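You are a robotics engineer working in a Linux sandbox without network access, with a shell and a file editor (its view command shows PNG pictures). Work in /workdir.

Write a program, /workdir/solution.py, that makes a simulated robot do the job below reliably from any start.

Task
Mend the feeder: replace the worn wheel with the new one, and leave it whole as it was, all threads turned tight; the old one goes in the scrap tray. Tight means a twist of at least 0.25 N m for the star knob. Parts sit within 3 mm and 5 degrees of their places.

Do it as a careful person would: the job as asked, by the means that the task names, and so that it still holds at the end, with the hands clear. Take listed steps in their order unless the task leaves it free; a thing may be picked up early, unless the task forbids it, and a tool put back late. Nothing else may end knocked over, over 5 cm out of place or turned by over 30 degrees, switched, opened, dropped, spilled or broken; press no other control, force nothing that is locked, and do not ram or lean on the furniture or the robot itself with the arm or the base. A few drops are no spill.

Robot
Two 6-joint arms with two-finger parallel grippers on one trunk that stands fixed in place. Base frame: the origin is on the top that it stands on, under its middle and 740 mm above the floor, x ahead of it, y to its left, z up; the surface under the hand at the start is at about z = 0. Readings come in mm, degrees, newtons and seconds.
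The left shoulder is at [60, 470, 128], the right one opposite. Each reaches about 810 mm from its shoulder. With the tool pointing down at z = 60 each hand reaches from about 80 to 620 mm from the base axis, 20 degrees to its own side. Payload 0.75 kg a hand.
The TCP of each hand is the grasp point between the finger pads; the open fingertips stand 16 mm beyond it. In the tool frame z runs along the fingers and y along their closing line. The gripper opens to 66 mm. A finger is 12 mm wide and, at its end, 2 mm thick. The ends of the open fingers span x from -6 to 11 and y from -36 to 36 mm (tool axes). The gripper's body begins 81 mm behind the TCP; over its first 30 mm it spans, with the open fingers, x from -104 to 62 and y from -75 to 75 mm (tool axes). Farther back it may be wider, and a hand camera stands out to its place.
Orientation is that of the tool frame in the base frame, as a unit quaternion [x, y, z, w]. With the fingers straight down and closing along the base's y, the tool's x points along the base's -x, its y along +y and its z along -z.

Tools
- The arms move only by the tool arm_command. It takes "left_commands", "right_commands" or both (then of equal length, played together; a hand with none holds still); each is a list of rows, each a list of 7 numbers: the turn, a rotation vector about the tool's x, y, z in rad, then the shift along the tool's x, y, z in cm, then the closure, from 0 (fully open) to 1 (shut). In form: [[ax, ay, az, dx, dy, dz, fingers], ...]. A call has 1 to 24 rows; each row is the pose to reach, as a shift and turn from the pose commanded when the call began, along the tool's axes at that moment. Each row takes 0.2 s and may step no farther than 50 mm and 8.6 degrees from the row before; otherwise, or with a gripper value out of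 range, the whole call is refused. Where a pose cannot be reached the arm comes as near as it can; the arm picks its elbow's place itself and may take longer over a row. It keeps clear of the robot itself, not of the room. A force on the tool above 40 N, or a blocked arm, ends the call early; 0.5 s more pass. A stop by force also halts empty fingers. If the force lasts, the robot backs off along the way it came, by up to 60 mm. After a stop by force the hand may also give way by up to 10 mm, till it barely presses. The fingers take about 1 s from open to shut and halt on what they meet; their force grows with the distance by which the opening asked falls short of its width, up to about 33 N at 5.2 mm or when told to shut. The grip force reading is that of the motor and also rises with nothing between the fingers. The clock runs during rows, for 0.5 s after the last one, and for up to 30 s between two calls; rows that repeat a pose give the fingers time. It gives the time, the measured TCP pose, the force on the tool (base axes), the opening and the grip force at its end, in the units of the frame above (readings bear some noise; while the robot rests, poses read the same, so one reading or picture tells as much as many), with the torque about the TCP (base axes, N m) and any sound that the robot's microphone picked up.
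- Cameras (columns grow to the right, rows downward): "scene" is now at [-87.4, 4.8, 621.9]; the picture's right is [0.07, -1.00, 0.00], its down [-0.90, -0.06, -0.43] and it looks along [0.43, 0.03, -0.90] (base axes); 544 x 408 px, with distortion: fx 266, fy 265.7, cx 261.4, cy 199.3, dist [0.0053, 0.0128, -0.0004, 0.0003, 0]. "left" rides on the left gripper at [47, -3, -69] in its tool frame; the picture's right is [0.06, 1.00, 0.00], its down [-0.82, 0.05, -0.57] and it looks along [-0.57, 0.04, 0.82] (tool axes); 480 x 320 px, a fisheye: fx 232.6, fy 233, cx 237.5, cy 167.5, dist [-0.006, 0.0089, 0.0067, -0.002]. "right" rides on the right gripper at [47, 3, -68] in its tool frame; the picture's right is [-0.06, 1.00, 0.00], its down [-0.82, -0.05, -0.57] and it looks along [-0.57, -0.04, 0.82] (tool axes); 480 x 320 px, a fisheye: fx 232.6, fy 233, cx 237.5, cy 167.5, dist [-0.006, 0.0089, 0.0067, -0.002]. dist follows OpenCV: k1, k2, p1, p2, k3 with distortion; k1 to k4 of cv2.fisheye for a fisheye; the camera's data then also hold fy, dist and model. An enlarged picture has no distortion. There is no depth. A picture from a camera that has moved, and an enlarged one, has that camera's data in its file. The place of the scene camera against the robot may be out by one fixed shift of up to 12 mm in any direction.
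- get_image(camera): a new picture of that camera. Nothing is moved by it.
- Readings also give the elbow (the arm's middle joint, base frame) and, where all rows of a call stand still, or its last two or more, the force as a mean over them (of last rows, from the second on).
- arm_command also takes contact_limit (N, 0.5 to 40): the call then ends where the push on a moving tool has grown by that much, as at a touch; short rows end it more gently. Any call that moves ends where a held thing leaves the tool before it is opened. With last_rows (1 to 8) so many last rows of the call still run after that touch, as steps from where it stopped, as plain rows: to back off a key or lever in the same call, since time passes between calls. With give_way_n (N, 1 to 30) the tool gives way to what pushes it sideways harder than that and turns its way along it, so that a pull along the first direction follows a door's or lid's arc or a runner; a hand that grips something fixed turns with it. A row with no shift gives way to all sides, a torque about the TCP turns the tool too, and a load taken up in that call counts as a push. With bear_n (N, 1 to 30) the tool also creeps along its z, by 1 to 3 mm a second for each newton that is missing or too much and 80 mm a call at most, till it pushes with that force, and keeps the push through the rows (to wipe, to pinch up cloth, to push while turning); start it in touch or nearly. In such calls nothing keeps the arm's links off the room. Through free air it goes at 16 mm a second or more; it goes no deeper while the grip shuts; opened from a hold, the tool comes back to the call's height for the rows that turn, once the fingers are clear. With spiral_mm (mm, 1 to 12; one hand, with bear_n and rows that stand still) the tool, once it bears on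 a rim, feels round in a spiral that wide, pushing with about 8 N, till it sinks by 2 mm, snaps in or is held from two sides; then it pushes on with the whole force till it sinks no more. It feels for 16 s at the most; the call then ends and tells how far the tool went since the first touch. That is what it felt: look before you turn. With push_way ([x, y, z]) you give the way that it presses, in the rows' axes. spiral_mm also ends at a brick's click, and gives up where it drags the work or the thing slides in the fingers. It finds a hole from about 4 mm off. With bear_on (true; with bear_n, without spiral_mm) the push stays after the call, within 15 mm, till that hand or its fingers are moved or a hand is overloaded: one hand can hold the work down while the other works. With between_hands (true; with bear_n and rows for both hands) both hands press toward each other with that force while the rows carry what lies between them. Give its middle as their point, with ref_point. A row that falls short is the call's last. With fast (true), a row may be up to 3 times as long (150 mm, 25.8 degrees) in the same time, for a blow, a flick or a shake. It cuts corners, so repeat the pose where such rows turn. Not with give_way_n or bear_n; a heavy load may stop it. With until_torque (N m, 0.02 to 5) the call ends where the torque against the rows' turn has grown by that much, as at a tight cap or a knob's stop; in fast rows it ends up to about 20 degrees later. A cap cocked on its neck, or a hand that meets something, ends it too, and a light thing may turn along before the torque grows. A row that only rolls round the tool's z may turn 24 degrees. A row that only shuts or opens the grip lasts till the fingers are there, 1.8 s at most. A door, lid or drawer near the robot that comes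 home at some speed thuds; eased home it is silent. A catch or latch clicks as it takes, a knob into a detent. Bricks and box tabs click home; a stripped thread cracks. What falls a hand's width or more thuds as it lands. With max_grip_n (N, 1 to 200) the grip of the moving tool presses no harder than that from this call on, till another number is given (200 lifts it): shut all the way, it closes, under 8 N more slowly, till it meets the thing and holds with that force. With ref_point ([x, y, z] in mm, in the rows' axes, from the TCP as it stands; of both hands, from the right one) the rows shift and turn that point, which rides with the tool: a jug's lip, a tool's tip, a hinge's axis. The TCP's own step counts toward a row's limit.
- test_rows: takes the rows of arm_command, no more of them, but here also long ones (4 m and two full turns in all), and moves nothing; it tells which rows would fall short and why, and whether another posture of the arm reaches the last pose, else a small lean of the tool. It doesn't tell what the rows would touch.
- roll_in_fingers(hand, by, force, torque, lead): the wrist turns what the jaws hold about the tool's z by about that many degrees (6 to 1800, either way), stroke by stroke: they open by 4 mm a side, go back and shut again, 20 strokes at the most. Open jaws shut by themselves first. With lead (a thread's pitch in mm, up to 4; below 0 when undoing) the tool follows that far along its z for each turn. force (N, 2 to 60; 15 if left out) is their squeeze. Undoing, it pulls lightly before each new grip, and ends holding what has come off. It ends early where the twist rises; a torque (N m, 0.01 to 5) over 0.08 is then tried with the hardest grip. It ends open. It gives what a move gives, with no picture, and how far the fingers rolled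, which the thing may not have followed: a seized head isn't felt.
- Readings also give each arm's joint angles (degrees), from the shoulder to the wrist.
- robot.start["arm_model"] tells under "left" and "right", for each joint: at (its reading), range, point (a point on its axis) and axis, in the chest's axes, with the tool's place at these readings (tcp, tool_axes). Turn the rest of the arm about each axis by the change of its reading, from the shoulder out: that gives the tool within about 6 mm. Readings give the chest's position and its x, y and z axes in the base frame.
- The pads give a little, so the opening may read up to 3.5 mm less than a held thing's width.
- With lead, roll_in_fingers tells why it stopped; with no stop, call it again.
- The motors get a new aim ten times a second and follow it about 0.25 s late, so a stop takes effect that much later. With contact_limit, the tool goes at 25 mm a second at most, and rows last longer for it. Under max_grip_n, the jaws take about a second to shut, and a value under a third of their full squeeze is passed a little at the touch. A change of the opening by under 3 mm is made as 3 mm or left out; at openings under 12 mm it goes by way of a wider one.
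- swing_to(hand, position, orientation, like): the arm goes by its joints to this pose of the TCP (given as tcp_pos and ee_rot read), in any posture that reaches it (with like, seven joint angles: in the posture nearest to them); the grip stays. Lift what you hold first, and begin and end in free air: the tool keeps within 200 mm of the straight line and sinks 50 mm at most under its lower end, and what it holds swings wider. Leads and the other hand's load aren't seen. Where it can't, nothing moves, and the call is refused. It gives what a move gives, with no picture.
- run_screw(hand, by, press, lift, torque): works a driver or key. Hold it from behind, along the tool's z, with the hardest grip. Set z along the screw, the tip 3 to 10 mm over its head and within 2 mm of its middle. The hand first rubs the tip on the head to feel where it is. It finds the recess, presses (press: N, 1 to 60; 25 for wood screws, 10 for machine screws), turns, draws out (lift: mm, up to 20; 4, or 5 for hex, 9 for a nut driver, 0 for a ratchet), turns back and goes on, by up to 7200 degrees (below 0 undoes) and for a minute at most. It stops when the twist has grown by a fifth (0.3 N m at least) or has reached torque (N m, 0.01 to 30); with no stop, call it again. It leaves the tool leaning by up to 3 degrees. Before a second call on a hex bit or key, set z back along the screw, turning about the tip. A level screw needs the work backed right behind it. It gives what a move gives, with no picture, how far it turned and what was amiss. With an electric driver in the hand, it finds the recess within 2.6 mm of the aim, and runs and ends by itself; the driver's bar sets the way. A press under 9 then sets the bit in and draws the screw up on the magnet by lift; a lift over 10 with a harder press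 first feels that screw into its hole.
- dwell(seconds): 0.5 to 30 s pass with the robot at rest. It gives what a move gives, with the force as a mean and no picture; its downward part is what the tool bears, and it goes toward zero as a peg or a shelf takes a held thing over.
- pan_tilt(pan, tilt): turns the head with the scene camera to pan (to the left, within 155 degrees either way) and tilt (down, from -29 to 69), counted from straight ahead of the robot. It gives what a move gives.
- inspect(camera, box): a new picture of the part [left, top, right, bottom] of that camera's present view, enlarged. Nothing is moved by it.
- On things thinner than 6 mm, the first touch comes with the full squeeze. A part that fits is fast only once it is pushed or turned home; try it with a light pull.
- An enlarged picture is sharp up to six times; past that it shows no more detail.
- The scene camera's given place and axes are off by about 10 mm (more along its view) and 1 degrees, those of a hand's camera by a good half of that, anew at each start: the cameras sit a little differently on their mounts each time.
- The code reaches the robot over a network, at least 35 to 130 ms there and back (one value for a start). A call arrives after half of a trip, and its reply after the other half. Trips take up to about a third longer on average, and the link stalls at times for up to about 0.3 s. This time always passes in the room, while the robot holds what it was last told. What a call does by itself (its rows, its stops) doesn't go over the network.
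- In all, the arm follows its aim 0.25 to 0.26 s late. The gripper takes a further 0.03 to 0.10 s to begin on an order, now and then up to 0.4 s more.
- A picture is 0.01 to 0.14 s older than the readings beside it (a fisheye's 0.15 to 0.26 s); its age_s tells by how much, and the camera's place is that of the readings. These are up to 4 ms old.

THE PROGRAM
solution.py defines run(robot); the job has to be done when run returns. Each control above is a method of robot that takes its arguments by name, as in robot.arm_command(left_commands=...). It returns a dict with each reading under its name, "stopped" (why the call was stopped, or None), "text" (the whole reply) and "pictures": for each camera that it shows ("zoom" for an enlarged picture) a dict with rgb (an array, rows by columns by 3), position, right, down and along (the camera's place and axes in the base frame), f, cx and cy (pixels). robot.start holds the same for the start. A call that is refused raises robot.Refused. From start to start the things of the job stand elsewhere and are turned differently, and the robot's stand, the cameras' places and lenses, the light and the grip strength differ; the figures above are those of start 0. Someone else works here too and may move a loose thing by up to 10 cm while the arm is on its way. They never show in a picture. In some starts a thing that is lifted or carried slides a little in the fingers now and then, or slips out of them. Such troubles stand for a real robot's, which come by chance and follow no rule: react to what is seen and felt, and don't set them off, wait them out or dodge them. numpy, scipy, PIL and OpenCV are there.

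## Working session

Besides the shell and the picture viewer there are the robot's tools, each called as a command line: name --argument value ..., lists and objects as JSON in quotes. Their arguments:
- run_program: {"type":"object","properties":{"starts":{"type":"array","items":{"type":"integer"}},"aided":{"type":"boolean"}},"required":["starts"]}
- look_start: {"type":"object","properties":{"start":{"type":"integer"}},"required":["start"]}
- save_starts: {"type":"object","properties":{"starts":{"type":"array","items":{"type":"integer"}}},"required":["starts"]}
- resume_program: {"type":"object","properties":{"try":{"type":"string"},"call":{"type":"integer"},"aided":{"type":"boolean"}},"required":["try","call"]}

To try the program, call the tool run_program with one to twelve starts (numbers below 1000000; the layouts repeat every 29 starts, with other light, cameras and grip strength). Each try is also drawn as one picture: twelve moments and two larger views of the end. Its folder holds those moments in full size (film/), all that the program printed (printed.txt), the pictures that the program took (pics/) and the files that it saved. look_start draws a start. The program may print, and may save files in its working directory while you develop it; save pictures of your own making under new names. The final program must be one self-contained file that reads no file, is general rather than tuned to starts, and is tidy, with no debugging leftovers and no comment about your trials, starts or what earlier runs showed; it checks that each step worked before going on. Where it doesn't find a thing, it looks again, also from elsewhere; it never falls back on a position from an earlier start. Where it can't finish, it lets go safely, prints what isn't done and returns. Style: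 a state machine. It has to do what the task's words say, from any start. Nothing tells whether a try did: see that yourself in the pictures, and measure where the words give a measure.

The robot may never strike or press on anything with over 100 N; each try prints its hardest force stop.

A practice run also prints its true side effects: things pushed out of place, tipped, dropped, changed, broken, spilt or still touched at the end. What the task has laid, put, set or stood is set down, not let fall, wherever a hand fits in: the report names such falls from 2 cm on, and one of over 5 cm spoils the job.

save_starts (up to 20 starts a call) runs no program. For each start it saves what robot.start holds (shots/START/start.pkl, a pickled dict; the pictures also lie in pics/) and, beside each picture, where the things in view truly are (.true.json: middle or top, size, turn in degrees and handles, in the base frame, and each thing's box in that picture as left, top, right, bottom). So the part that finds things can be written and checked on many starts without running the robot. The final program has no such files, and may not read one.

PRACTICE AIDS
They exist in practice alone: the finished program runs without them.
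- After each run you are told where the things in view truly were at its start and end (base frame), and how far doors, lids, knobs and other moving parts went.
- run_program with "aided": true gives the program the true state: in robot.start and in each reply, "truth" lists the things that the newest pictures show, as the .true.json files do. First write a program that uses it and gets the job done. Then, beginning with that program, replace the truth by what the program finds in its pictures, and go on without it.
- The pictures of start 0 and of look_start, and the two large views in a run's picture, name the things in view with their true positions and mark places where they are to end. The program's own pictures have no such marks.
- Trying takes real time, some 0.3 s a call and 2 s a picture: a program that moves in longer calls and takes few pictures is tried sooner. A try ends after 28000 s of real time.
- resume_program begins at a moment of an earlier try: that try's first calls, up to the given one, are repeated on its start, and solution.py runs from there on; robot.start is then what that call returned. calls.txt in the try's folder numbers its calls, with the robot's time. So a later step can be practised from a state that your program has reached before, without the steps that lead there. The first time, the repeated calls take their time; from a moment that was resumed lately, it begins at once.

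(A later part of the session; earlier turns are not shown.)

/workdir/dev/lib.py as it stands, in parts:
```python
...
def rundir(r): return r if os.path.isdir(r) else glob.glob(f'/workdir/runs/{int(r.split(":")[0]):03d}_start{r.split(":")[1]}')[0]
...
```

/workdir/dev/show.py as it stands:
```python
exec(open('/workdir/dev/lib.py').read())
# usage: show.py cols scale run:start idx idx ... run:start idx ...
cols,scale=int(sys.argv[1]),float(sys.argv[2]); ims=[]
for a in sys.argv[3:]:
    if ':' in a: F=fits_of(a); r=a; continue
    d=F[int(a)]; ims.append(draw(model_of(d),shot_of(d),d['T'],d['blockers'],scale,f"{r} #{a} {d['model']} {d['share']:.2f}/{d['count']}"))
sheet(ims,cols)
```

```bash
cd /workdir; cut -c1-210 runs/015_start1/printed.txt | head -24; python3 dev/show.py 3 1.2 15:1 0 1 111 15:0 0 130 129
```

```text
== [0] clear_view  t=0s
   [4] regain_aim right [ 0.28 -1.36 -0.74  0.11 -0.15  0.03] [ 0.03 -1.1  -0.33  0.   -0.17 -0.11]
   [5] travel right [ 240.1 -479.5  230.   180. ] miss [ 2.9   0.5  -3.1   0.34  1.26 -0.23] J7 -3 stretch 351 gap 65.9
   [8] regain_aim left [ 0.11 -1.45 -0.59  0.08  0.06  0.05] [-0.08 -1.21 -0.29  0.   -0.17 -0.25]
   [9] travel left [240.1 479.3 230.  180. ] miss [ 2.9  -0.5  -3.4  -0.46  1.26  0.34] J7 3 stretch 351 gap 65.9
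== [9] survey  t=11s
    [11] #0 scene sees feeder 0.58/198 BAD off [ 5.99 -1.2   0.69  0.2   1.05 -1.02] sd [0.38 0.1  0.47 0.16 0.16 0.1 ] exp 10.0 0.2s
    [12] #1 scene sees feeder 0.16/58 BAD off [ 8.03 -6.22 11.37  0.33 -0.74 -3.28] sd [1.91 0.79 1.81 0.38 0.6  0.25] exp 10.0 0.2s
   [12] find feeder False None
    [13] #2 scene sees scrap tray 0.96/195 off [-2.64 -5.21  9.09 -1.06 -0.72 -0.2 ] sd [0.41 0.4  0.84 0.27 0.21 0.1 ] exp 10.0 0.1s
   [13] find scrap tray True [136.55 185.49   0.    95.79]
    [14] #3 scene sees new wheel 1.00/160 off [-0.99 -2.13  3.45  0.33  1.14 31.09] sd [0.9  0.65 1.62 0.57 0.58 1.82] exp 10.0 0.1s
   [14] find new wheel True [ 224.71 -219.34    0.     31.1 ]
== [14] search  t=15s
   [15] travel right [ 290. -408.  100.  180.] miss [ 0.4  -0.7   1.7   0.11 -0.   -0.11] J7 15 stretch 293 gap 65.9
    #4 fingers 1.00/120 [ 42.45   0.05 -64.19]
   [17] travel right [ 170. -300.  190. -180.] miss [ 0.4   0.6   0.8   0.11 -0.23  0.  ] J7 57 stretch 331 gap 65.9
    [19] #5 right sees feeder 0.23/65 BAD off [-4.16  7.15 -5.36 -0.27 -0.31  1.43] sd [1.62 0.7  0.75 0.32 0.23 0.12] exp 10.0 0.2s
    [20] #6 right sees feeder 0.13/37 BAD off [-0.51 -9.2  -0.1  -0.11 -0.04  5.45] sd [2.43 0.85 1.43 0.28 0.21 0.36] exp 10.0 0.2s
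   [20] find feeder False None
   [21] travel right [ 300. -300.  190.  -90.] miss [-0.3   0.9   2.3   0.16  0.16 -0.32] J7 -55 stretch 392 gap 65.9
    [23] #7 right sees feeder 0.16/60 BAD off [ 14.16 -14.36 -19.33  -0.03   0.57  -1.47] sd [0.38 1.48 1.13 0.31 0.44 0.27] exp 10.0 0.2s
   [23] find feeder False None
   [24] travel right [ 280. -110.  190.  -45.] miss [ 0.7  -0.7   3.4   0.08 -0.41  0.03] J7 -76 stretch 496 gap 65.9
```

View /tmp/a.png

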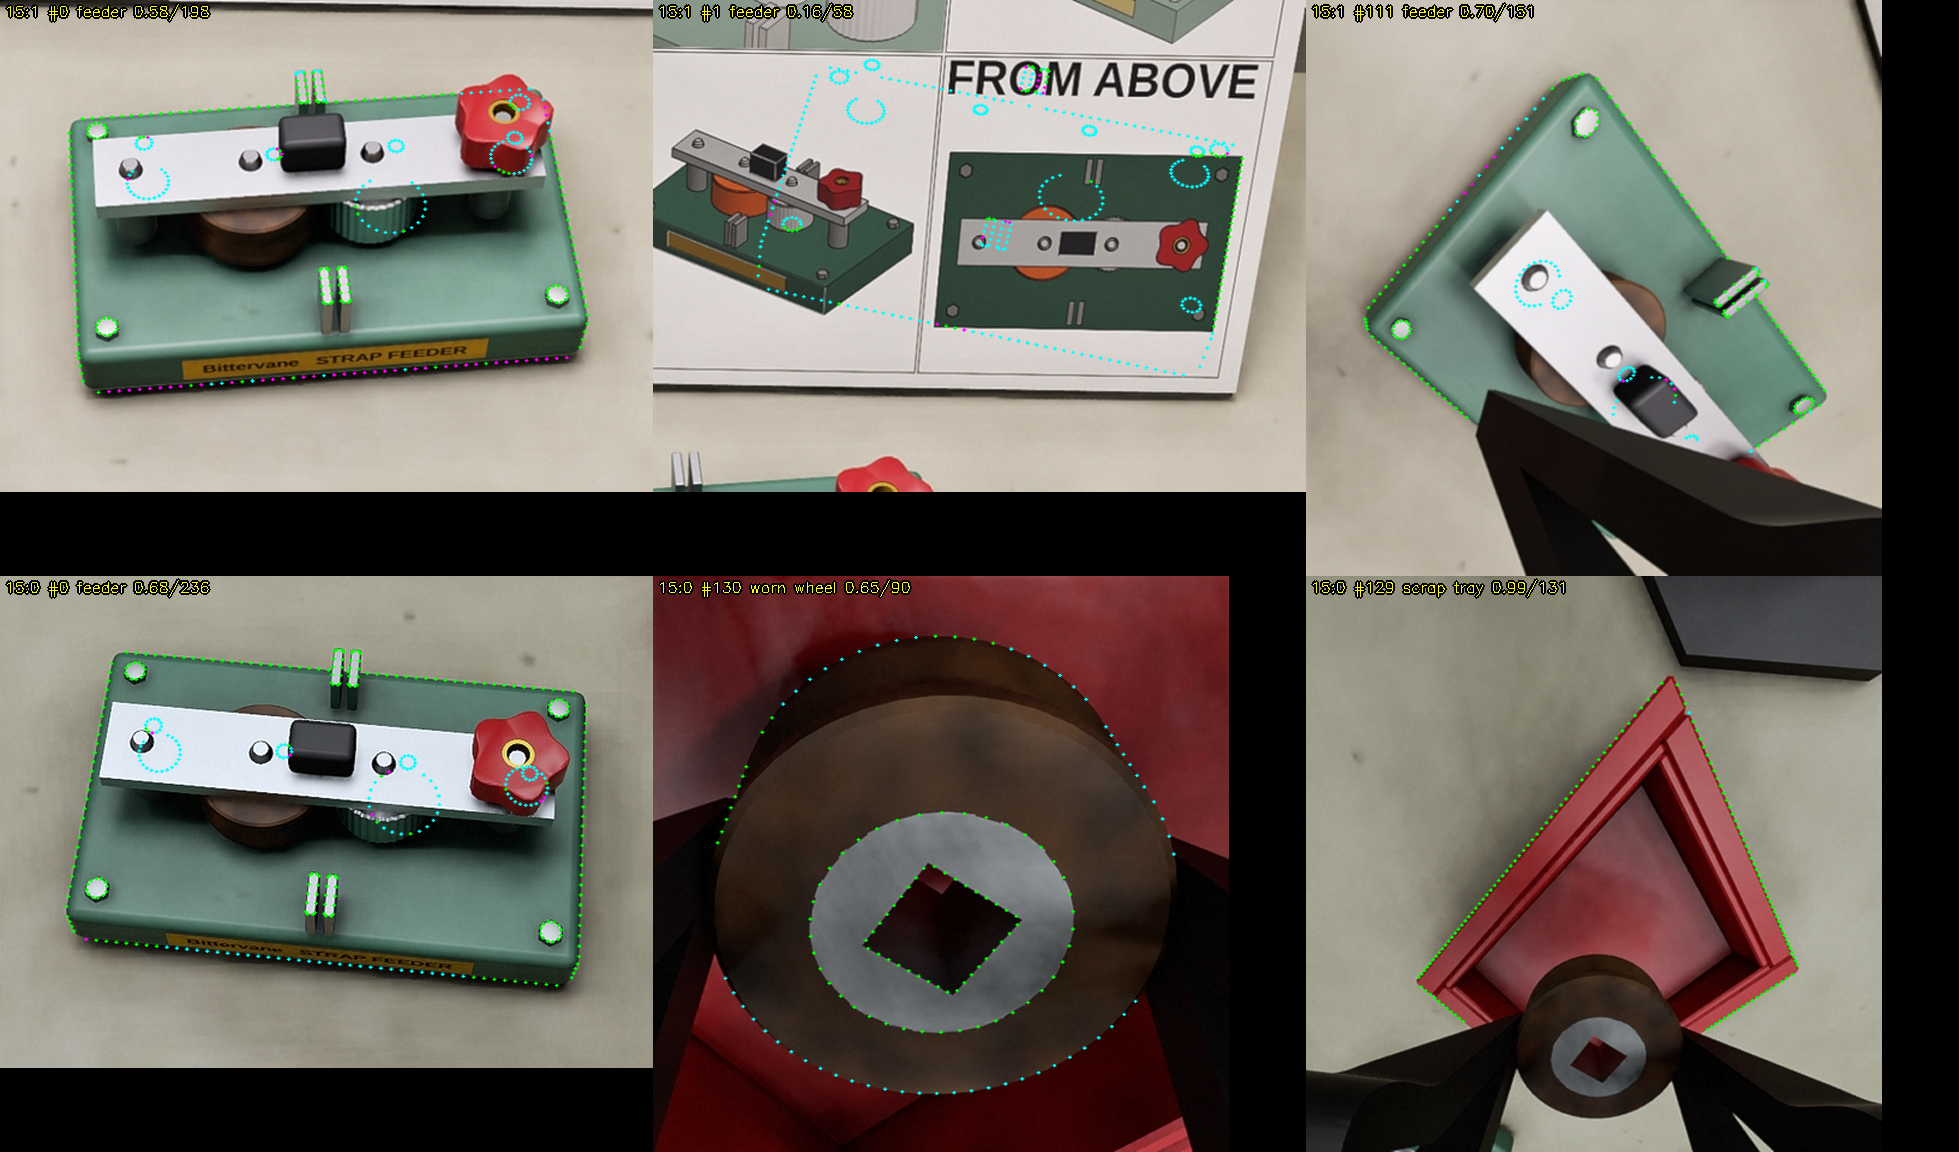

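```bash
cd /workdir; cut -c1-200 runs/015_start0/printed.txt | sed -n '165,330p' | grep -v "roll \|knob_height\| find "
```

```text
   [207] slide right left 19.6 push 6 [ 0.01 -0.   19.64  0.22 -0.07 -0.  ] F [ -1.   -1.2 -12.8] drag [6.] [3.3 3.3 3.7]
    [211] #49 right sees star knob 0.90/126 off [  0.28   0.33   0.19   0.28   0.06 -28.16] sd [0.19 0.23 0.25 0.68 0.71 0.57] exp 6.6 0.2s
   [215] slide right left 19.2 push 7 [ 0.   -0.   19.22 -0.   -0.   -0.25] F [ -1.8  -7.1 -13.1] drag [6.] [3.3 3.3 3.7]
    [219] #50 right sees star knob 0.89/124 off [  0.39   0.6   -0.28   0.37   0.02 -27.76] sd [0.2  0.23 0.26 0.68 0.71 0.57] exp 6.7 0.2s
   [225] slide right left 19.2 push 8 [ 0.    0.1  19.24  0.11 -0.04  0.11] F [ -0.7  -3.6 -15.8] drag [6.] [3.3 3.3 3.7]
    [229] #51 right sees star knob 0.91/127 off [ 0.21  0.15  0.15  0.15 -0.01 42.13] sd [0.19 0.24 0.26 0.68 0.7  0.56] exp 6.8 0.2s
   [233] settle right [0.54 0.47 2.17 0.22 0.07 0.14] F [ 0.8 -0.3 -4.7]
   [243] slide right left -2.9 push 9 [ 0.78 -0.75 -2.92 -0.44  0.12  0.18] F [ 1.3  6.7 -1.3] drag [4.3 5.  1.3] [3.3 3.3 3.7]
    [244] #52 right sees star knob 0.86/102 off [ -1.35   0.66   1.84   0.22   0.61 -14.15] sd [0.24 0.21 0.27 0.68 0.73 0.62] exp 2.0 0.1s
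   [244] see_load [ -1.47  -0.27 -19.16  -0.15   0.55   0.  ] -14.2 gap 35.5
   [244] spot_for star knob [ 136. -216.    0. -160.] None
   [246] travel right [ 135.06 -216.9    41.17 -145.85] miss [-1.63 -3.17 -1.2  -0.44  0.02  0.27] J7 39 stretch 280 gap 35.5
    [247] #53 right sees star knob 0.87/103 off [ 0.02  0.01 -0.01 -0.03 -0.04 -0.15] sd [0.22 0.23 0.27 0.78 0.64 0.63] exp 2.0 0.1s
   [247] see_load [ -1.49  -0.26 -19.17  -0.1    0.56   0.  ] -14.3 gap 35.5
   [258] slide right left 14.4 push 5 [ -0.05   0.01 -14.39  -0.24   0.06  -0.1 ] F [-2.3 -5.  13.5] drag [4.3 5.  1.3] [3.2 3.8 5.1]
    [262] #54 right sees star knob 0.96/132 off [ 0.4  -0.09 -0.1   0.66 -0.02  0.32] sd [0.19 0.25 0.39 0.79 0.66 0.51] exp 9.3 0.1s
== [262] survey  t=336s
   [263] travel right [ 240.2 -479.2  230.   180. ] miss [ 4.33  1.67  1.07 -0.12  0.21 -0.17] J7 -4 stretch 343 gap 46.0
    [265] #55 scene sees feeder 0.94/272 off [ -7.1  -17.31  -0.59  -0.69   0.21  -2.75] sd [0.23 0.09 0.41 0.14 0.15 0.07] exp 10.0 0.2s
    [266] #56 scene sees scrap tray 0.92/187 off [-2.13 -2.28  5.61 -0.85  0.02 -0.01] sd [0.41 0.43 0.79 0.17 0.18 0.08] exp 10.0 0.1s
    [267] #57 scene sees new wheel 1.00/160 off [-1.14  0.58  2.07 -0.82  0.36 -0.01] sd [0.98 0.54 1.59 0.55 0.58 1.63] exp 10.0 0.1s
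    [268] #58 scene sees star knob 0.96/142 off [ -7.75 -21.    -7.02  -1.43  -0.36  -2.98] sd [0.95 1.06 2.69 1.08 1.15 0.8 ] exp 10.0 0.1s
== [268] lift_plate  t=342s
   [271] travel right [174.25  -5.71 157.3  173.94] miss [ 0.78 -0.72  2.92  0.05  0.15 -0.  ] J7 82 stretch 517 gap 35.1
    [272] #59 right sees feeder 0.95/218 off [ 9.47 15.88 -0.03 -0.4   0.35  2.8 ] sd [0.14 0.11 0.23 0.15 0.19 0.07] exp 8.3 0.2s
   [273] travel right [174.25  -5.71 121.3  173.94] miss [ 5.29  0.33  1.19  0.17 -0.04  0.34] J7 83 stretch 521 gap 35.1
    [274] #60 right sees feeder 0.91/182 off [-0.34 -0.08 -0.01 -0.13  0.09 -0.03] sd [0.14 0.1  0.19 0.13 0.18 0.08] exp 1.3 0.1s
   [277] settle right [ 0.11 -0.41  0.81 -0.05  0.14 -0.12] F [-0.6  3.5  2.3]
   [283] slide right left 0.4 push 8 [ 0.34 -0.49 -0.39 -0.05  0.04 -0.03] F [0.1 1.1 2.3] drag [4.3 5.  1.3] [2.9 3.1 3.8]
   [283] settle right [ 0.34 -0.49 -0.39 -0.05  0.04 -0.03] F [0.1 1.1 2.3]
   [297] slide right left 0.7 push 16 [ 0.19 -0.02  0.69 -0.01 -0.02 -0.11] F [ 0.4  2.1 -6.3] drag [6.7 7.  6.3] [2.9 3.1 3.8]
    [298] #61 right sees bridge plate 0.81/71 off [ 0.38 -0.01  0.39  0.08  0.52 -0.11] sd [0.41 0.41 1.18 0.86 3.13 0.22] exp 2.0 0.2s
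   [298] see_load [  2.62   4.47 -27.11  -0.03  -0.53   0.  ] 89.9 gap 24.2
   [298] spot_for bridge plate [ 296. -296.    0.    0.] None
   [300] travel right [ 291.51 -293.64   49.13  -89.89] miss [-0.08 -3.45  1.5   0.07 -0.17  0.07] J7 -53 stretch 319 gap 24.2
    [301] #62 right sees bridge plate 0.92/81 off [ 0.04 -0.03 -0.18 -0.67  0.04  0.02] sd [0.28 0.32 0.56 2.08 0.4  0.15] exp 2.0 0.1s
   [301] see_load [  2.66   4.51 -27.29  -0.08  -1.2    0.  ] 89.9 gap 24.2
   [311] slide right left 15.0 push 5 [ -0.59  -0.61 -14.96   0.12   0.16  -0.04] F [-0.7 -1.1 14.4] drag [6.7 7.  6.3] [2.4 1.9 6. ]
    [315] #63 right sees bridge plate 1.00/225 off [ 0.89 -0.44  0.93 -0.37 -0.84 -0.  ] sd [0.08 0.11 0.19 0.52 0.16 0.08] exp 8.7 0.1s
== [315] survey  t=392s
   [316] travel right [ 240.2 -479.2  230.   180. ] miss [ 2.12 -0.37  1.48  0.41  0.11 -0.16] J7 -3 stretch 349 gap 35.5
    [318] #64 scene sees feeder 0.97/317 off [ 0.15  0.   -0.51 -0.68  0.26  0.01] sd [0.22 0.09 0.39 0.12 0.12 0.07] exp 10.0 0.1s
    [319] #65 scene sees scrap tray 0.92/187 off [-2.18 -2.3   5.63 -0.85  0.02  0.  ] sd [0.41 0.43 0.79 0.17 0.18 0.08] exp 10.0 0.1s
    [320] #66 scene sees new wheel 1.00/160 off [-1.1   0.61  2.04 -0.82  0.36 -0.03] sd [0.98 0.54 1.59 0.55 0.58 1.63] exp 10.0 0.1s
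    [321] #67 scene sees bridge plate 0.91/207 off [-3.65  1.51  6.84  0.28  0.76 -0.29] sd [1.49 1.19 2.38 0.52 0.42 0.21] exp 10.0 0.2s
    [322] #68 scene sees star knob 0.96/141 off [ 2.58 -2.74 -7.43 -1.42 -0.2  -0.2 ] sd [0.95 1.07 2.71 1.08 1.16 0.79] exp 10.0 0.1s
== [322] scrap_wheel  t=399s
   [323] travel left [322. 408. 100. 180.] miss [-1.    0.4  -2.6   0.23  0.34 -0.  ] J7 -13 stretch 320 gap 65.9
    #69 fingers 1.00/130 [ 51.71  -9.08 -77.75]
   [325] travel left [174.97  15.23 124.7  113.94] miss [ 2.47  0.53  4.2  -0.54  0.22  0.37] J7 -10 stretch 509 gap 65.9
    [326] #70 left sees feeder 0.91/272 off [ 7.23 -0.44 -0.42 -0.47 -0.26 -0.52] sd [0.15 0.1  0.2  0.13 0.18 0.08] exp 21.7 0.3s
   [327] travel left [174.97  15.23  88.7  113.94] miss [-0.02  0.66 -0.41  0.4  -0.01 -0.01] J7 -10 stretch 495 gap 65.9
    [328] #71 left sees feeder 0.86/247 off [ 0.38  0.22 -0.33 -0.03  0.05  0.09] sd [0.11 0.08 0.14 0.1  0.14 0.07] exp 1.2 0.1s
   [329] settle left [-0.63 -0.76  1.26  0.21 -0.01  0.08] F [-1.4  1.9  2. ]
   [334] slide left left -0.2 push 8 [ 0.16 -0.64  0.25 -0.11 -0.07 -0.18] F [ 0.5 -1.4  3.8] drag [6.] [2.9 3.5 3.8]
   [334] settle left [ 0.16 -0.64  0.25 -0.11 -0.07 -0.18] F [ 0.5 -1.4  3.8]
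   [350] slide left left 0.2 push 16 [ 0.12  0.85  0.2   0.13 -0.22 -0.26] F [-1.6  8.2 -1.4] drag [6.2 5.3 5.1] [2.9 3.5 3.8]
    [351] #72 left sees worn wheel 0.96/138 off [ 0.32 -0.75  0.78 -0.19 -0.03 -0.08] sd [0.12 0.12 0.14 0.29 0.32 1.12] exp 2.0 0.1s
   [351] see_load [  2.18   0.01 -20.22   0.05   0.19   0.  ] 149.9 gap 50.7
   [352] travel left [159.3  254.74 124.21 134.49] miss [-0.71 -0.29 -3.16  0.45  0.34 -0.16] J7 -20 stretch 308 gap 50.7
    [353] #73 left sees scrap tray 0.99/131 off [ 6.93  3.72 -0.92 -0.22 -0.14  0.21] sd [0.18 0.13 0.25 0.42 0.32 0.08] exp 10.3 0.1s
   [354] travel left [166.27 258.72  46.21 134.7 ] miss [-1.78  0.28 -2.63  0.33  0.23 -0.04] J7 -18 stretch 265 gap 50.7
    [355] #74 left sees worn wheel 0.63/86 BAD off [-0.02  0.06  0.    0.13  0.03 -0.01] sd [0.26 0.3  0.25 0.65 0.54 0.95] exp 2.0 0.1s
    [356] #75 left sees worn wheel 0.64/86 BAD off [-0.04  0.05 -0.01  0.14  0.05 -0.03] sd [0.27 0.31 0.27 0.67 0.54 0.95] exp 6.0 0.3s
Could not put the worn wheel in the scrap tray: the worn wheel has shifted in the fingers.
== [356] recover  t=438s
   [356] spot_for worn wheel [344. 312.   0. -40.] None
   [357] travel left [346.22 311.61  42.21 170.08] miss [-1.12 -1.55  0.31  0.16 -0.28 -0.59] J7 -19 stretch 350 gap 50.7
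    [358] #76 left sees worn wheel 0.94/136 off [ 0.    0.   -0.03  0.02 -0.    0.02] sd [0.13 0.11 0.14 0.34 0.27 1.12] exp 2.0 0.1s
   [358] see_load [  2.18   0.01 -20.24   0.03   0.19   0.  ] 149.9 gap 50.7
   [366] slide left left 16.9 push 5 [ -0.8    0.39 -16.92   0.07   0.19   0.19] F [ 1.4 -2.1 12.6] drag [6.2 5.3 5.1] [2.5 2.  5.4]
    [370] #77 left sees worn wheel 1.00/159 off [-0.29  0.15  1.94  0.21  0.11 -0.21] sd [0.12 0.12 0.18 0.36 0.3  0.89] exp 9.3 0.1s
== [370] survey  t=453s
   [371] travel left [240.2 479.6 230.  180. ] miss [ 0.3   1.38 -3.09 -0.18  0.57  0.59] J7 3 stretch 355 gap 62.8
    [373] #78 scene sees feeder 0.97/336 off [ 0.14  0.01 -0.49 -0.68  0.27  0.  ] sd [0.21 0.09 0.39 0.13 0.12 0.07] exp 10.0 0.1s
    [374] #79 scene sees scrap tray 0.91/186 off [-9.2  -6.42  5.84 -0.92  0.02 -0.22] sd [0.41 0.43 0.79 0.17 0.18 0.08] exp 10.0 0.1s
    [375] #80 scene sees new wheel 1.00/160 off [-1.13  0.59  2.05 -0.82  0.36 -0.01] sd [0.98 0.54 1.59 0.55 0.58 1.64] exp 10.0 0.1s
    [376] #81 scene sees worn wheel 0.99/159 off [-6.13  1.61 -5.1  -0.64  0.32  0.16] sd [1.39 1.04 1.9  0.53 0.56 1.76] exp 10.0 0.1s
    [377] #82 scene sees bridge plate 0.92/209 off [-4.22  3.33  6.88  0.27  0.76  0.  ] sd [1.48 1.18 2.37 0.52 0.41 0.21] exp 10.0 0.2s
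    [378] #83 scene sees star knob 0.96/142 off [ 2.49 -2.72 -7.33 -1.28 -0.33  0.09] sd [0.95 1.07 2.71 1.09 1.16 0.8 ] exp 10.0 0.1s
== [378] scrap_wheel  t=459s
   [380] travel left [338.56 310.13  91.   169.79] miss [-1.41 -0.98  1.44  0.37 -0.14 -0.22] J7 -19 stretch 363 gap 65.5
    [381] #84 left sees worn wheel 1.00/158 off [ 9.57  0.56 -0.08 -0.06 -0.07 -0.03] sd [0.13 0.13 0.22 0.37 0.32 0.92] exp 11.6 0.1s
   [382] travel left [348.03 310.78  55.   169.76] miss [-1.55  0.09  1.25 -0.11  0.08 -0.14] J7 -19 stretch 356 gap 65.5
    [383] #85 left sees worn wheel 1.00/158 off [ 0.34  0.3  -0.57  0.13 -0.02  0.12] sd [0.12 0.13 0.17 0.37 0.3  0.9 ] exp 8.6 0.1s
   [384] settle left [-0.52 -0.27  0.53 -0.03  0.17  0.09] F [ 2.1 -0.8  3.1]
   [390] slide left left 0.3 push 8 [-0.31  0.11 -0.25 -0.04  0.06 -0.14] F [0.6 0.5 2. ] drag [6.2 5.3 5.1] [3.8 4.1 3.6]
   [390] settle left [-0.31  0.11 -0.25 -0.04  0.06 -0.14] F [0.6 0.5 2. ]
   [395] slide left left 0.2 push 16 [-0.81  0.1   0.19 -0.1   0.12  0.11] F [-0.3  0.7 -6.6] drag [3.6 5.9 6.6] [3.8 4.1 3.6]
    [396] #86 left sees worn wheel 0.98/141 off [ 0.85 -0.15  1.2  -0.08 -0.37 -0.49] sd [0.13 0.11 0.14 0.33 0.26 0.93] exp 2.0 0.1s
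   [396] see_load [  2.14  -0.01 -19.79   0.01   0.38   0.  ] 149.5 gap 50.7
   [397] travel left [159.7  255.15 123.78 149.88] miss [-2.65 -0.98 -0.07  0.01 -0.03 -0.44] J7 -35 stretch 308 gap 50.7
    [398] #87 left sees scrap tray 0.98/127 off [ 7.57  4.   -0.96 -0.16  0.02  0.15] sd [0.19 0.11 0.22 0.44 0.3  0.07] exp 10.8 0.1s
   [399] travel left [167.4  259.34  45.78 150.04] miss [ 1.11  1.74 -1.55  0.17  0.16 -0.41] J7 -34 stretch 265 gap 50.7
    [400] #88 left sees worn wheel 0.66/92 BAD off [ 0.01  0.03 -0.    0.09  0.    0.  ] sd [0.26 0.21 0.23 0.55 0.53 0.94] exp 2.0 0.1s
    [401] #89 left sees worn wheel 0.67/94 BAD off [-0.03  0.02  0.    0.07  0.06 -0.03] sd [0.24 0.2  0.22 0.53 0.51 0.94] exp 6.0 0.3s
Could not put the worn wheel in the scrap tray: the worn wheel has shifted in the fingers.
== [401] recover  t=482s
   [401] spot_for worn wheel [424. 408.   0. -40.] None
   [402] travel left [426.24 407.61  41.78 170.49] miss [ 0.04 -0.09  1.02 -0.03 -0.05 -0.22] J7 -0 stretch 393 gap 50.7
    [403] #90 left sees worn wheel 0.90/131 off [-0.   -0.   -0.01  0.02  0.    0.17] sd [0.13 0.11 0.14 0.34 0.28 1.33] exp 2.0 0.1s
   [403] see_load [  2.14  -0.01 -19.8   -0.01   0.37   0.  ] 149.7 gap 50.7
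   [410] slide left left 16.2 push 5 [  1.03  -0.33 -16.15  -0.06  -0.28   0.19] F [-3.1  0.  12. ] drag [3.6 5.9 6.6] [2.1 2.5 5.4]
    [414] #91 left sees worn wheel 1.00/159 off [ 0.13  0.06  1.59  0.21 -0.08 -0.46] sd [0.12 0.12 0.17 0.36 0.3  0.91] exp 11.7 0.1s
== [414] survey  t=497s
   [415] travel left [240.2 479.6 230.  180. ] miss [ 0.56  0.27 -1.71 -0.13  0.44  0.26] J7 3 stretch 354 gap 62.8
    [417] #92 scene sees feeder 0.97/337 off [ 0.14  0.01 -0.48 -0.68  0.27  0.  ] sd [0.21 0.09 0.39 0.12 0.12 0.07] exp 10.0 0.1s
    [418] #93 scene sees scrap tray 0.93/189 off [-9.99 -6.57  5.81 -0.9   0.05 -0.14] sd [0.41 0.42 0.79 0.17 0.18 0.08] exp 10.0 0.1s
    [419] #94 scene sees new wheel 1.00/160 off [-1.15  0.6   2.1  -0.83  0.36 -0.02] sd [0.98 0.54 1.59 0.55 0.58 1.64] exp 10.0 0.1s
    [420] #95 scene sees worn wheel 0.99/158 off [-8.28  2.28 -6.3  -0.61  0.3   0.22] sd [1.76 1.46 2.07 0.51 0.53 1.87] exp 10.0 0.1s
    [421] #96 scene sees bridge plate 0.92/210 off [-4.15  3.25  6.86  0.26  0.76 -0.  ] sd [1.47 1.18 2.36 0.52 0.41 0.21] exp 10.0 0.2s
    [422] #97 scene sees star knob 0.96/142 off [ 2.45 -2.78 -7.35 -1.36 -0.29 -0.09] sd [0.95 1.06 2.7  1.08 1.16 0.79] exp 10.0 0.1s
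== [422] scrap_wheel  t=503s
   [424] travel left [412.85 405.89  91.   169.58] miss [ 1.06  0.49 -0.4  -0.1   0.11 -0.32] J7 -0 stretch 396 gap 65.5
    [425] #98 left sees worn wheel 1.00/160 off [13.38  1.78 -0.23 -0.07 -0.02  0.02] sd [0.15 0.13 0.23 0.37 0.33 0.98] exp 13.7 0.1s
   [426] travel left [426.17 407.81  55.   169.6 ] miss [ 0.46  1.32 -1.71  0.07 -0.05  0.27] J7 1 stretch 396 gap 65.5
    [427] #99 left sees worn wheel 1.00/158 off [-0.07 -0.02 -0.07 -0.06  0.06 -0.03] sd [0.12 0.12 0.17 0.36 0.3  0.9 ] exp 11.2 0.1s
   [430] settle left [-0.37  0.22  1.74 -0.09 -0.12  0.23] F [-8.2  0.7  0.7]
   [436] slide left left -1.4 push 8 [ 0.97  0.4   1.39  0.01 -0.24 -0.35] F [-7.4  1.6  0.5] drag [3.6 5.9 6.6] [3.1 3.2 0.5]
   [438] settle left [-0.73  0.51  0.2   0.15 -0.02  0.35] F [ 3.2 -0.4 -0.1]
   [445] slide left left 0.2 push 16 [-0.12 -0.09  0.17 -0.13 -0.1   0.  ] F [ 2.2 -1.  -6.5] drag [5.7 6.2 7.1] [3.1 3.2 0.5]
    [446] #100 left sees worn wheel 0.96/140 off [-1.51  0.29  0.34  0.02  0.08  0.52] sd [0.13 0.12 0.14 0.33 0.26 0.95] exp 2.0 0.1s
   [446] see_load [  4.53  -0.   -20.66  -0.01  -0.09   0.  ] 150.5 gap 50.7
   [447] travel left [160.81 253.06 124.67 133.9 ] miss [ 0.52 -0.45  1.    0.04  0.15 -0.25] J7 -19 stretch 308 gap 50.7
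    [448] #101 left sees scrap tray 0.99/131 off [ 7.54  3.8  -1.11 -0.12 -0.09  0.16] sd [0.17 0.14 0.26 0.42 0.31 0.08] exp 11.4 0.1s
   [449] travel left [168.3  257.01  46.67 134.06] miss [-0.16  1.18 -1.27  0.16 -0.02 -0.01] J7 -17 stretch 266 gap 50.7
    [450] #102 left sees worn wheel 0.62/86 BAD off [-0.02  0.04 -0.    0.12  0.03 -0.11] sd [0.27 0.31 0.27 0.66 0.57 0.94] exp 2.0 0.1s
    [451] #103 left sees worn wheel 0.62/87 BAD off [-0.04  0.03 -0.03  0.13  0.1  -0.1 ] sd [0.24 0.31 0.27 0.66 0.51 0.94] exp 6.0 0.3s
Could not put the worn wheel in the scrap tray: the worn wheel has shifted in the fingers.
== [451] recover  t=529s
   [451] spot_for worn wheel [ 344.  296.    0. -120.] None
   [452] travel left [343.96 291.5   42.67  89.48] miss [ 0.66  0.93  0.9  -0.1  -0.2   0.14] J7 58 stretch 356 gap 50.7
    [453] #104 left sees worn wheel 0.99/144 off [-0.01  0.   -0.02  0.03 -0.02 -0.14] sd [0.11 0.12 0.13 0.26 0.32 0.92] exp 2.0 0.1s
   [453] see_load [  4.54   0.01 -20.68  -0.02  -0.12   0.  ] 150.4 gap 50.7
   [461] slide left left 15.8 push 5 [  0.6    0.19 -15.81   0.11  -0.11  -0.22] F [-2.6  0.7 13.2] drag [5.7 6.2 7.1] [3.2 2.9 7.7]
    [465] #105 left sees worn wheel 1.00/158 off [-0.04 -0.39  1.19 -0.03 -0.11 -0.32] sd [0.13 0.12 0.18 0.31 0.37 0.9 ] exp 9.9 0.1s
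```

```bash
cd /workdir; cat > dev/lag.py <<'E'
exec(open('/workdir/dev/lib.py').read())
L=pickle.load(open(rundir(sys.argv[1])+'/log.pkl','rb')); a,b=int(sys.argv[2]),int(sys.argv[3]); last={}
for c,side,q,lag,f,sag,band,T,op,known in L:
    if a<=c<=b and side in last: print(c,side[0],'dq',np.degrees(q-last[side]),'lag',np.degrees(lag),'F',f[:3].round(0),'xyz',T[:3,3].round(1))
    last[side]=q
E
python3 dev/lag.py 15:0 37 52; python3 dev/lag.py 15:0 285 340; tail -3 runs/015_start0/calls.txt
```

```text
37 r dq [ 0.02 -0.05  0.05  0.    0.    0.02] lag [ 0.19 -1.39 -0.27  0.19  0.    0.08] F [3. 9. 1.] xyz [172.2 -85.9 187.1]
38 r dq [  0.7    4.91  -1.62   0.38  -3.78 -26.29] lag [-0.47 -0.19 -1.33  0.07  0.05 -0.74] F [-3. -9. -2.] xyz [172.6 -61.2 160.3]
40 r dq [ 0.57  0.04  6.59 -1.44 -8.32  0.74] lag [ 0.42 -1.1  -0.22 -0.11 -0.03  0.39] F [2. 6. 0.] xyz [177.3 -57.1 125.1]
43 r dq [ 0.32 -0.03  1.9   0.06 -1.77  0.09] lag [ 0.35 -0.37 -0.46 -0.17  0.09  0.3 ] F [1. 1. 3.] xyz [174.4 -59.5 115.8]
44 r dq [-0.03  0.42  0.2   0.01  0.11 -0.03] lag [ 0.38 -0.41 -0.52 -0.18 -0.02  0.33] F [ 0. -3.  1.] xyz [174.2 -61.  111.8]
45 r dq [ 0.1   0.1   0.29 -0.07 -0.63  0.13] lag [ 0.29 -0.19 -0.3  -0.11 -0.31  0.2 ] F [2. 1. 4.] xyz [173.9 -60.2 109.6]
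46 r dq [ 0.    0.59  0.14 -0.29 -0.52  0.28] lag [-0.33 -0.44  0.02  0.18 -0.5  -0.07] F [0. 1. 3.] xyz [175.  -59.7 104.6]
47 r dq [-0.07 -0.07  1.2   0.19 -1.44 -0.11] lag [-0.32 -0.24 -0.4   0.24 -0.04  0.03] F [-1.  2.  3.] xyz [174.5 -60.9  99.2]
48 r dq [ 0.07  0.44  0.34 -0.09 -0.86  0.12] lag [-0.39 -0.2  -0.47  0.44  0.26 -0.09] F [-0.  1.  3.] xyz [174.6 -59.9  94.4]
49 r dq [-0.12  0.52 -0.01  0.49 -0.15 -0.05] lag [-0.33 -0.32 -0.06  0.13 -0.43 -0.04] F [-1. -1.  4.] xyz [173.9 -59.5  90.7]
50 r dq [ 0.01  0.04  0.4  -0.24 -0.71 -0.04] lag [ 0.12 -0.36  0.02 -0.13 -0.27 -0.  ] F [-1.  0.  3.] xyz [174.7 -59.4  88.4]
51 r dq [-0.05  0.13  0.04  0.06  0.07 -0.07] lag [ 0.17 -0.5   0.13 -0.19 -0.34  0.07] F [0. 1. 4.] xyz [174.7 -60.   87.3]
285 r dq [ 0.01  0.02 -0.16  0.18  0.41 -0.05] lag [-0.03 -0.68 -1.02  0.07  0.19 -0.27] F [-2. -8. -3.] xyz [173.1  -5.9  87.9]
286 r dq [-0.03  0.02 -0.41 -0.02  0.5  -0.03] lag [ 0.   -0.91 -0.9  -0.35 -0.04 -0.24] F [-3. -9. -3.] xyz [173.5  -5.8  89.8]
287 r dq [ 0.04  0.   -0.04 -0.32 -0.15  0.01] lag [-0.03 -1.21 -0.99 -0.16  0.35 -0.24] F [-1. -2. -3.] xyz [174.4  -5.3  90. ]
288 r dq [ 0.03  0.04 -0.09 -0.05  0.27 -0.08] lag [-0.06 -1.55 -1.02  0.21  0.34 -0.17] F [ 0. -1. -3.] xyz [174.2  -5.8  90.1]
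289 r dq [ 0.01 -0.06 -0.05  0.    0.11  0.01] lag [-0.07 -1.83 -1.02  0.37  0.23 -0.17] F [ 0. -1. -5.] xyz [174.1  -5.9  90.9]
290 r dq [-0.02 -0.06  0.01  0.14 -0.05  0.06] lag [-0.09 -2.1  -1.13  0.4   0.27 -0.24] F [ 1.  2. -4.] xyz [173.8  -5.7  91.3]
291 r dq [-0.02 -0.37 -0.41  0.22  0.35 -0.08] lag [-0.07 -2.03 -0.86  0.18  0.09 -0.15] F [ 3. 10. -3.] xyz [173.5  -4.7  96.5]
292 r dq [ 0.02 -0.04 -0.36 -0.42  0.67  0.11] lag [-0.09 -2.18 -0.8   0.07 -0.01 -0.26] F [ 0.  1. -7.] xyz [174.6  -5.6  98.7]
293 r dq [ 0.03 -0.05 -0.43  0.12  0.5  -0.  ] lag [-0.12 -2.37 -0.62  0.17 -0.1  -0.26] F [ 2.  2. -6.] xyz [174.   -5.2 101.3]
294 r dq [-0.01 -0.32 -0.47  0.03  0.67 -0.03] lag [-0.16 -2.34 -0.5   0.26 -0.32 -0.23] F [ 0.  0. -6.] xyz [174.   -5.3 106.4]
295 r dq [-0.   -0.15 -0.47  0.12  0.65 -0.03] lag [-0.19 -2.38 -0.64  0.24 -0.15 -0.19] F [ 0.  1. -7.] xyz [173.5  -5.3 110.1]
296 r dq [-0.02 -0.09 -0.46  0.    0.54 -0.03] lag [-0.21 -2.49 -0.67  0.24 -0.06 -0.17] F [-1.  0. -7.] xyz [173.7  -5.2 113.2]
297 r dq [-0.02 -0.3  -0.46  0.03  0.64  0.08] lag [-0.2  -2.4  -0.64  0.21 -0.17 -0.25] F [ 0.  2. -6.] xyz [173.7  -5.4 118.1]
300 r dq [ -37.7   -27.72   55.26    0.73  -27.45 -134.29] lag [-0.4  -1.2  -0.25  0.03  0.02 -0.52] F [ 3.  4. -3.] xyz [ 296.1 -292.6   20.5]
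302 r dq [-0.46 -0.1   0.55  0.59 -1.08 -0.91] lag [-0.44 -1.01 -0.06  0.13 -0.19 -0.46] F [ 4.  6. -1.] xyz [ 297.  -292.7   18.6]
303 r dq [-0.1   0.05  0.8  -0.04 -0.62 -0.16] lag [-0.67 -1.06 -0.22  0.17 -0.12 -0.64] F [ 5.  5. -3.] xyz [ 294.8 -295.3   15. ]
304 r dq [-0.4   0.02  0.35  0.07 -0.59 -0.45] lag [-0.52 -0.26 -0.35  0.1  -0.18 -0.2 ] F [-2. -0.  1.] xyz [ 295.8 -296.9   13.5]
305 r dq [ 0.02  0.3   0.12  0.   -0.42 -0.07] lag [ 0.08 -0.12 -0.47  0.09 -0.2  -0.13] F [-0. -2.  2.] xyz [ 295.9 -296.7   11.5]
306 r dq [ 0.09  0.4  -0.    0.05 -0.63  0.14] lag [ 0.05 -0.1  -0.4   0.04 -0.02 -0.26] F [ 2. -1.  2.] xyz [ 296.9 -295.3    9.5]
307 r dq [ 0.    0.07  0.34  0.   -0.4  -0.  ] lag [ 0.05  0.15 -0.55  0.04  0.09 -0.26] F [ 2. -0.  2.] xyz [ 296.1 -295.9    7.8]
308 r dq [-0.01  0.34  0.02  0.   -0.36 -0.02] lag [ 0.06  0.25 -0.57  0.04  0.08 -0.24] F [ 1. -1.  2.] xyz [ 296.6 -295.6    6. ]
309 r dq [ 0.01  0.6   0.1   0.03 -0.12 -0.1 ] lag [ 0.06  0.04 -0.56  0.   -0.18 -0.14] F [-0. -2.  2.] xyz [ 295.3 -296.5    2.5]
310 r dq [ 0.01  0.35  0.06  0.   -0.41  0.01] lag [ 0.04 -0.02 -0.38 -0.   -0.55 -0.14] F [-4. -3.  6.] xyz [ 295.6 -296.2    0.5]
311 r dq [ 0.15  0.05  0.08 -0.24 -0.5   0.39] lag [-0.1   0.18 -0.16  0.24 -0.84 -0.53] F [-1. -1. 14.] xyz [ 296.6 -295.4   -0. ]
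312 r dq [ 0.   -0.03 -0.01 -0.    0.04  0.  ] lag [-0.1  -0.52 -0.58  0.03 -0.06 -0.11] F [2. 1. 3.] xyz [ 296.6 -295.4    0.2]
313 r dq [ 0.07 -0.03  0.02 -0.09 -0.35  0.21] lag [-0.17 -0.49 -0.6   0.12  0.29 -0.31] F [2. 1. 1.] xyz [ 292.8 -292.5   27.5]
314 r dq [-0.1  -5.48 -3.53  0.02  9.48 -0.07] lag [-0.08 -0.8  -1.07 -0.46  0.1   0.54] F [-1.  1. -5.] xyz [ 291.  -293.7   70.3]
316 r dq [-38.   -31.17  -5.55  -2.1   36.55  52.81] lag [-0.77 -0.15 -1.41  0.14  0.29 -0.22] F [ 1.  2. -5.] xyz [ 238.1 -478.8  228.5]
323 l dq [ 15.9   24.39   7.24   0.43 -30.17  16.07] lag [ 0.47  0.3  -0.9   0.06 -0.46  0.47] F [-7.  3. -1.] xyz [323.  407.6 102.6]
325 l dq [ 63.01  35.36 -50.3   -0.51  15.8   -3.28] lag [-0.05 -0.48 -1.21  0.13  0.2  -0.58] F [-3. 11. -2.] xyz [172.5  14.7 120.5]
327 l dq [-1.26  0.99  4.71  0.31 -7.07 -1.47] lag [-0.32 -0.28 -0.39  0.1   0.1  -0.36] F [-1. -2.  3.] xyz [175.   14.6  89.1]
329 l dq [-0.17  0.45  1.27 -0.01 -1.56 -0.17] lag [-0.2  -0.2  -0.83 -0.13  0.5   0.09] F [-1.  2.  2.] xyz [175.6  16.   79.4]
330 l dq [ 0.07  0.61 -0.14 -0.27 -0.24  0.25] lag [ 0.16 -0.32 -0.33  0.14 -0.1  -0.16] F [ 2. -1.  4.] xyz [176.2  15.1  75.1]
331 l dq [ 0.05  0.37  0.39  0.01 -0.93  0.05] lag [ 0.16 -0.46 -0.14  0.31 -0.01 -0.21] F [ 2. -1.  4.] xyz [176.   14.2  70.1]
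332 l dq [ 0.02  0.31  0.53  0.42 -0.57  0.04] lag [ 0.13 -0.51 -0.03  0.05 -0.17 -0.25] F [ 0. -2.  3.] xyz [174.2  14.9  65.1]
333 l dq [-0.02  0.42  0.41 -0.27 -0.76 -0.02] lag [ 0.15 -0.58  0.13 -0.07 -0.34 -0.23] F [ 0. -1.  4.] xyz [175.2  15.2  59.7]
334 l dq [-0.01  0.19  0.75  0.09 -1.02  0.05] lag [ 0.17 -0.43 -0.1  -0.16 -0.18 -0.28] F [ 0. -1.  4.] xyz [174.8  15.9  54.5]
335 l dq [ 0.05  0.07 -0.05 -0.27  0.05 -0.26] lag [ 0.11 -0.5  -0.05  0.11 -0.23 -0.02] F [1. 3. 4.] xyz [175.2  16.   54.2]
336 l dq [ 0.03  0.01 -0.36  0.07  0.6   0.  ] lag [ 0.08 -1.15 -1.09  0.04  0.12 -0.02] F [ 0. -1. -3.] xyz [174.7  16.   55.9]
337 l dq [-0.03 -0.09 -0.14  0.08  0.31 -0.06] lag [ 0.11 -1.4  -1.14 -0.05  0.15  0.03] F [ 0.  3. -5.] xyz [174.6  16.2  57.3]
338 l dq [ 0.08 -0.07 -0.   -0.17  0.07  0.14] lag [ 0.03 -1.68 -1.26 -0.1   0.32 -0.11] F [ 1. -1. -6.] xyz [174.5  16.3  57.9]
339 l dq [-0.04  0.05 -0.82 -0.01  0.93 -0.13] lag [-0.28 -2.05 -0.55 -0.09 -0.44  0.03] F [-1.  2. -5.] xyz [175.1  15.3  61.5]
340 l dq [ 0.03 -0.27  0.08 -0.07 -0.06  0.06] lag [-0.35 -2.35 -0.34 -0.02 -0.49 -0.03] F [  1. -11.  -5.] xyz [175.1  15.2  63.3]
559 569.8 s arm_command
560 570.8 s arm_command
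561 575.2 s arm_command
```

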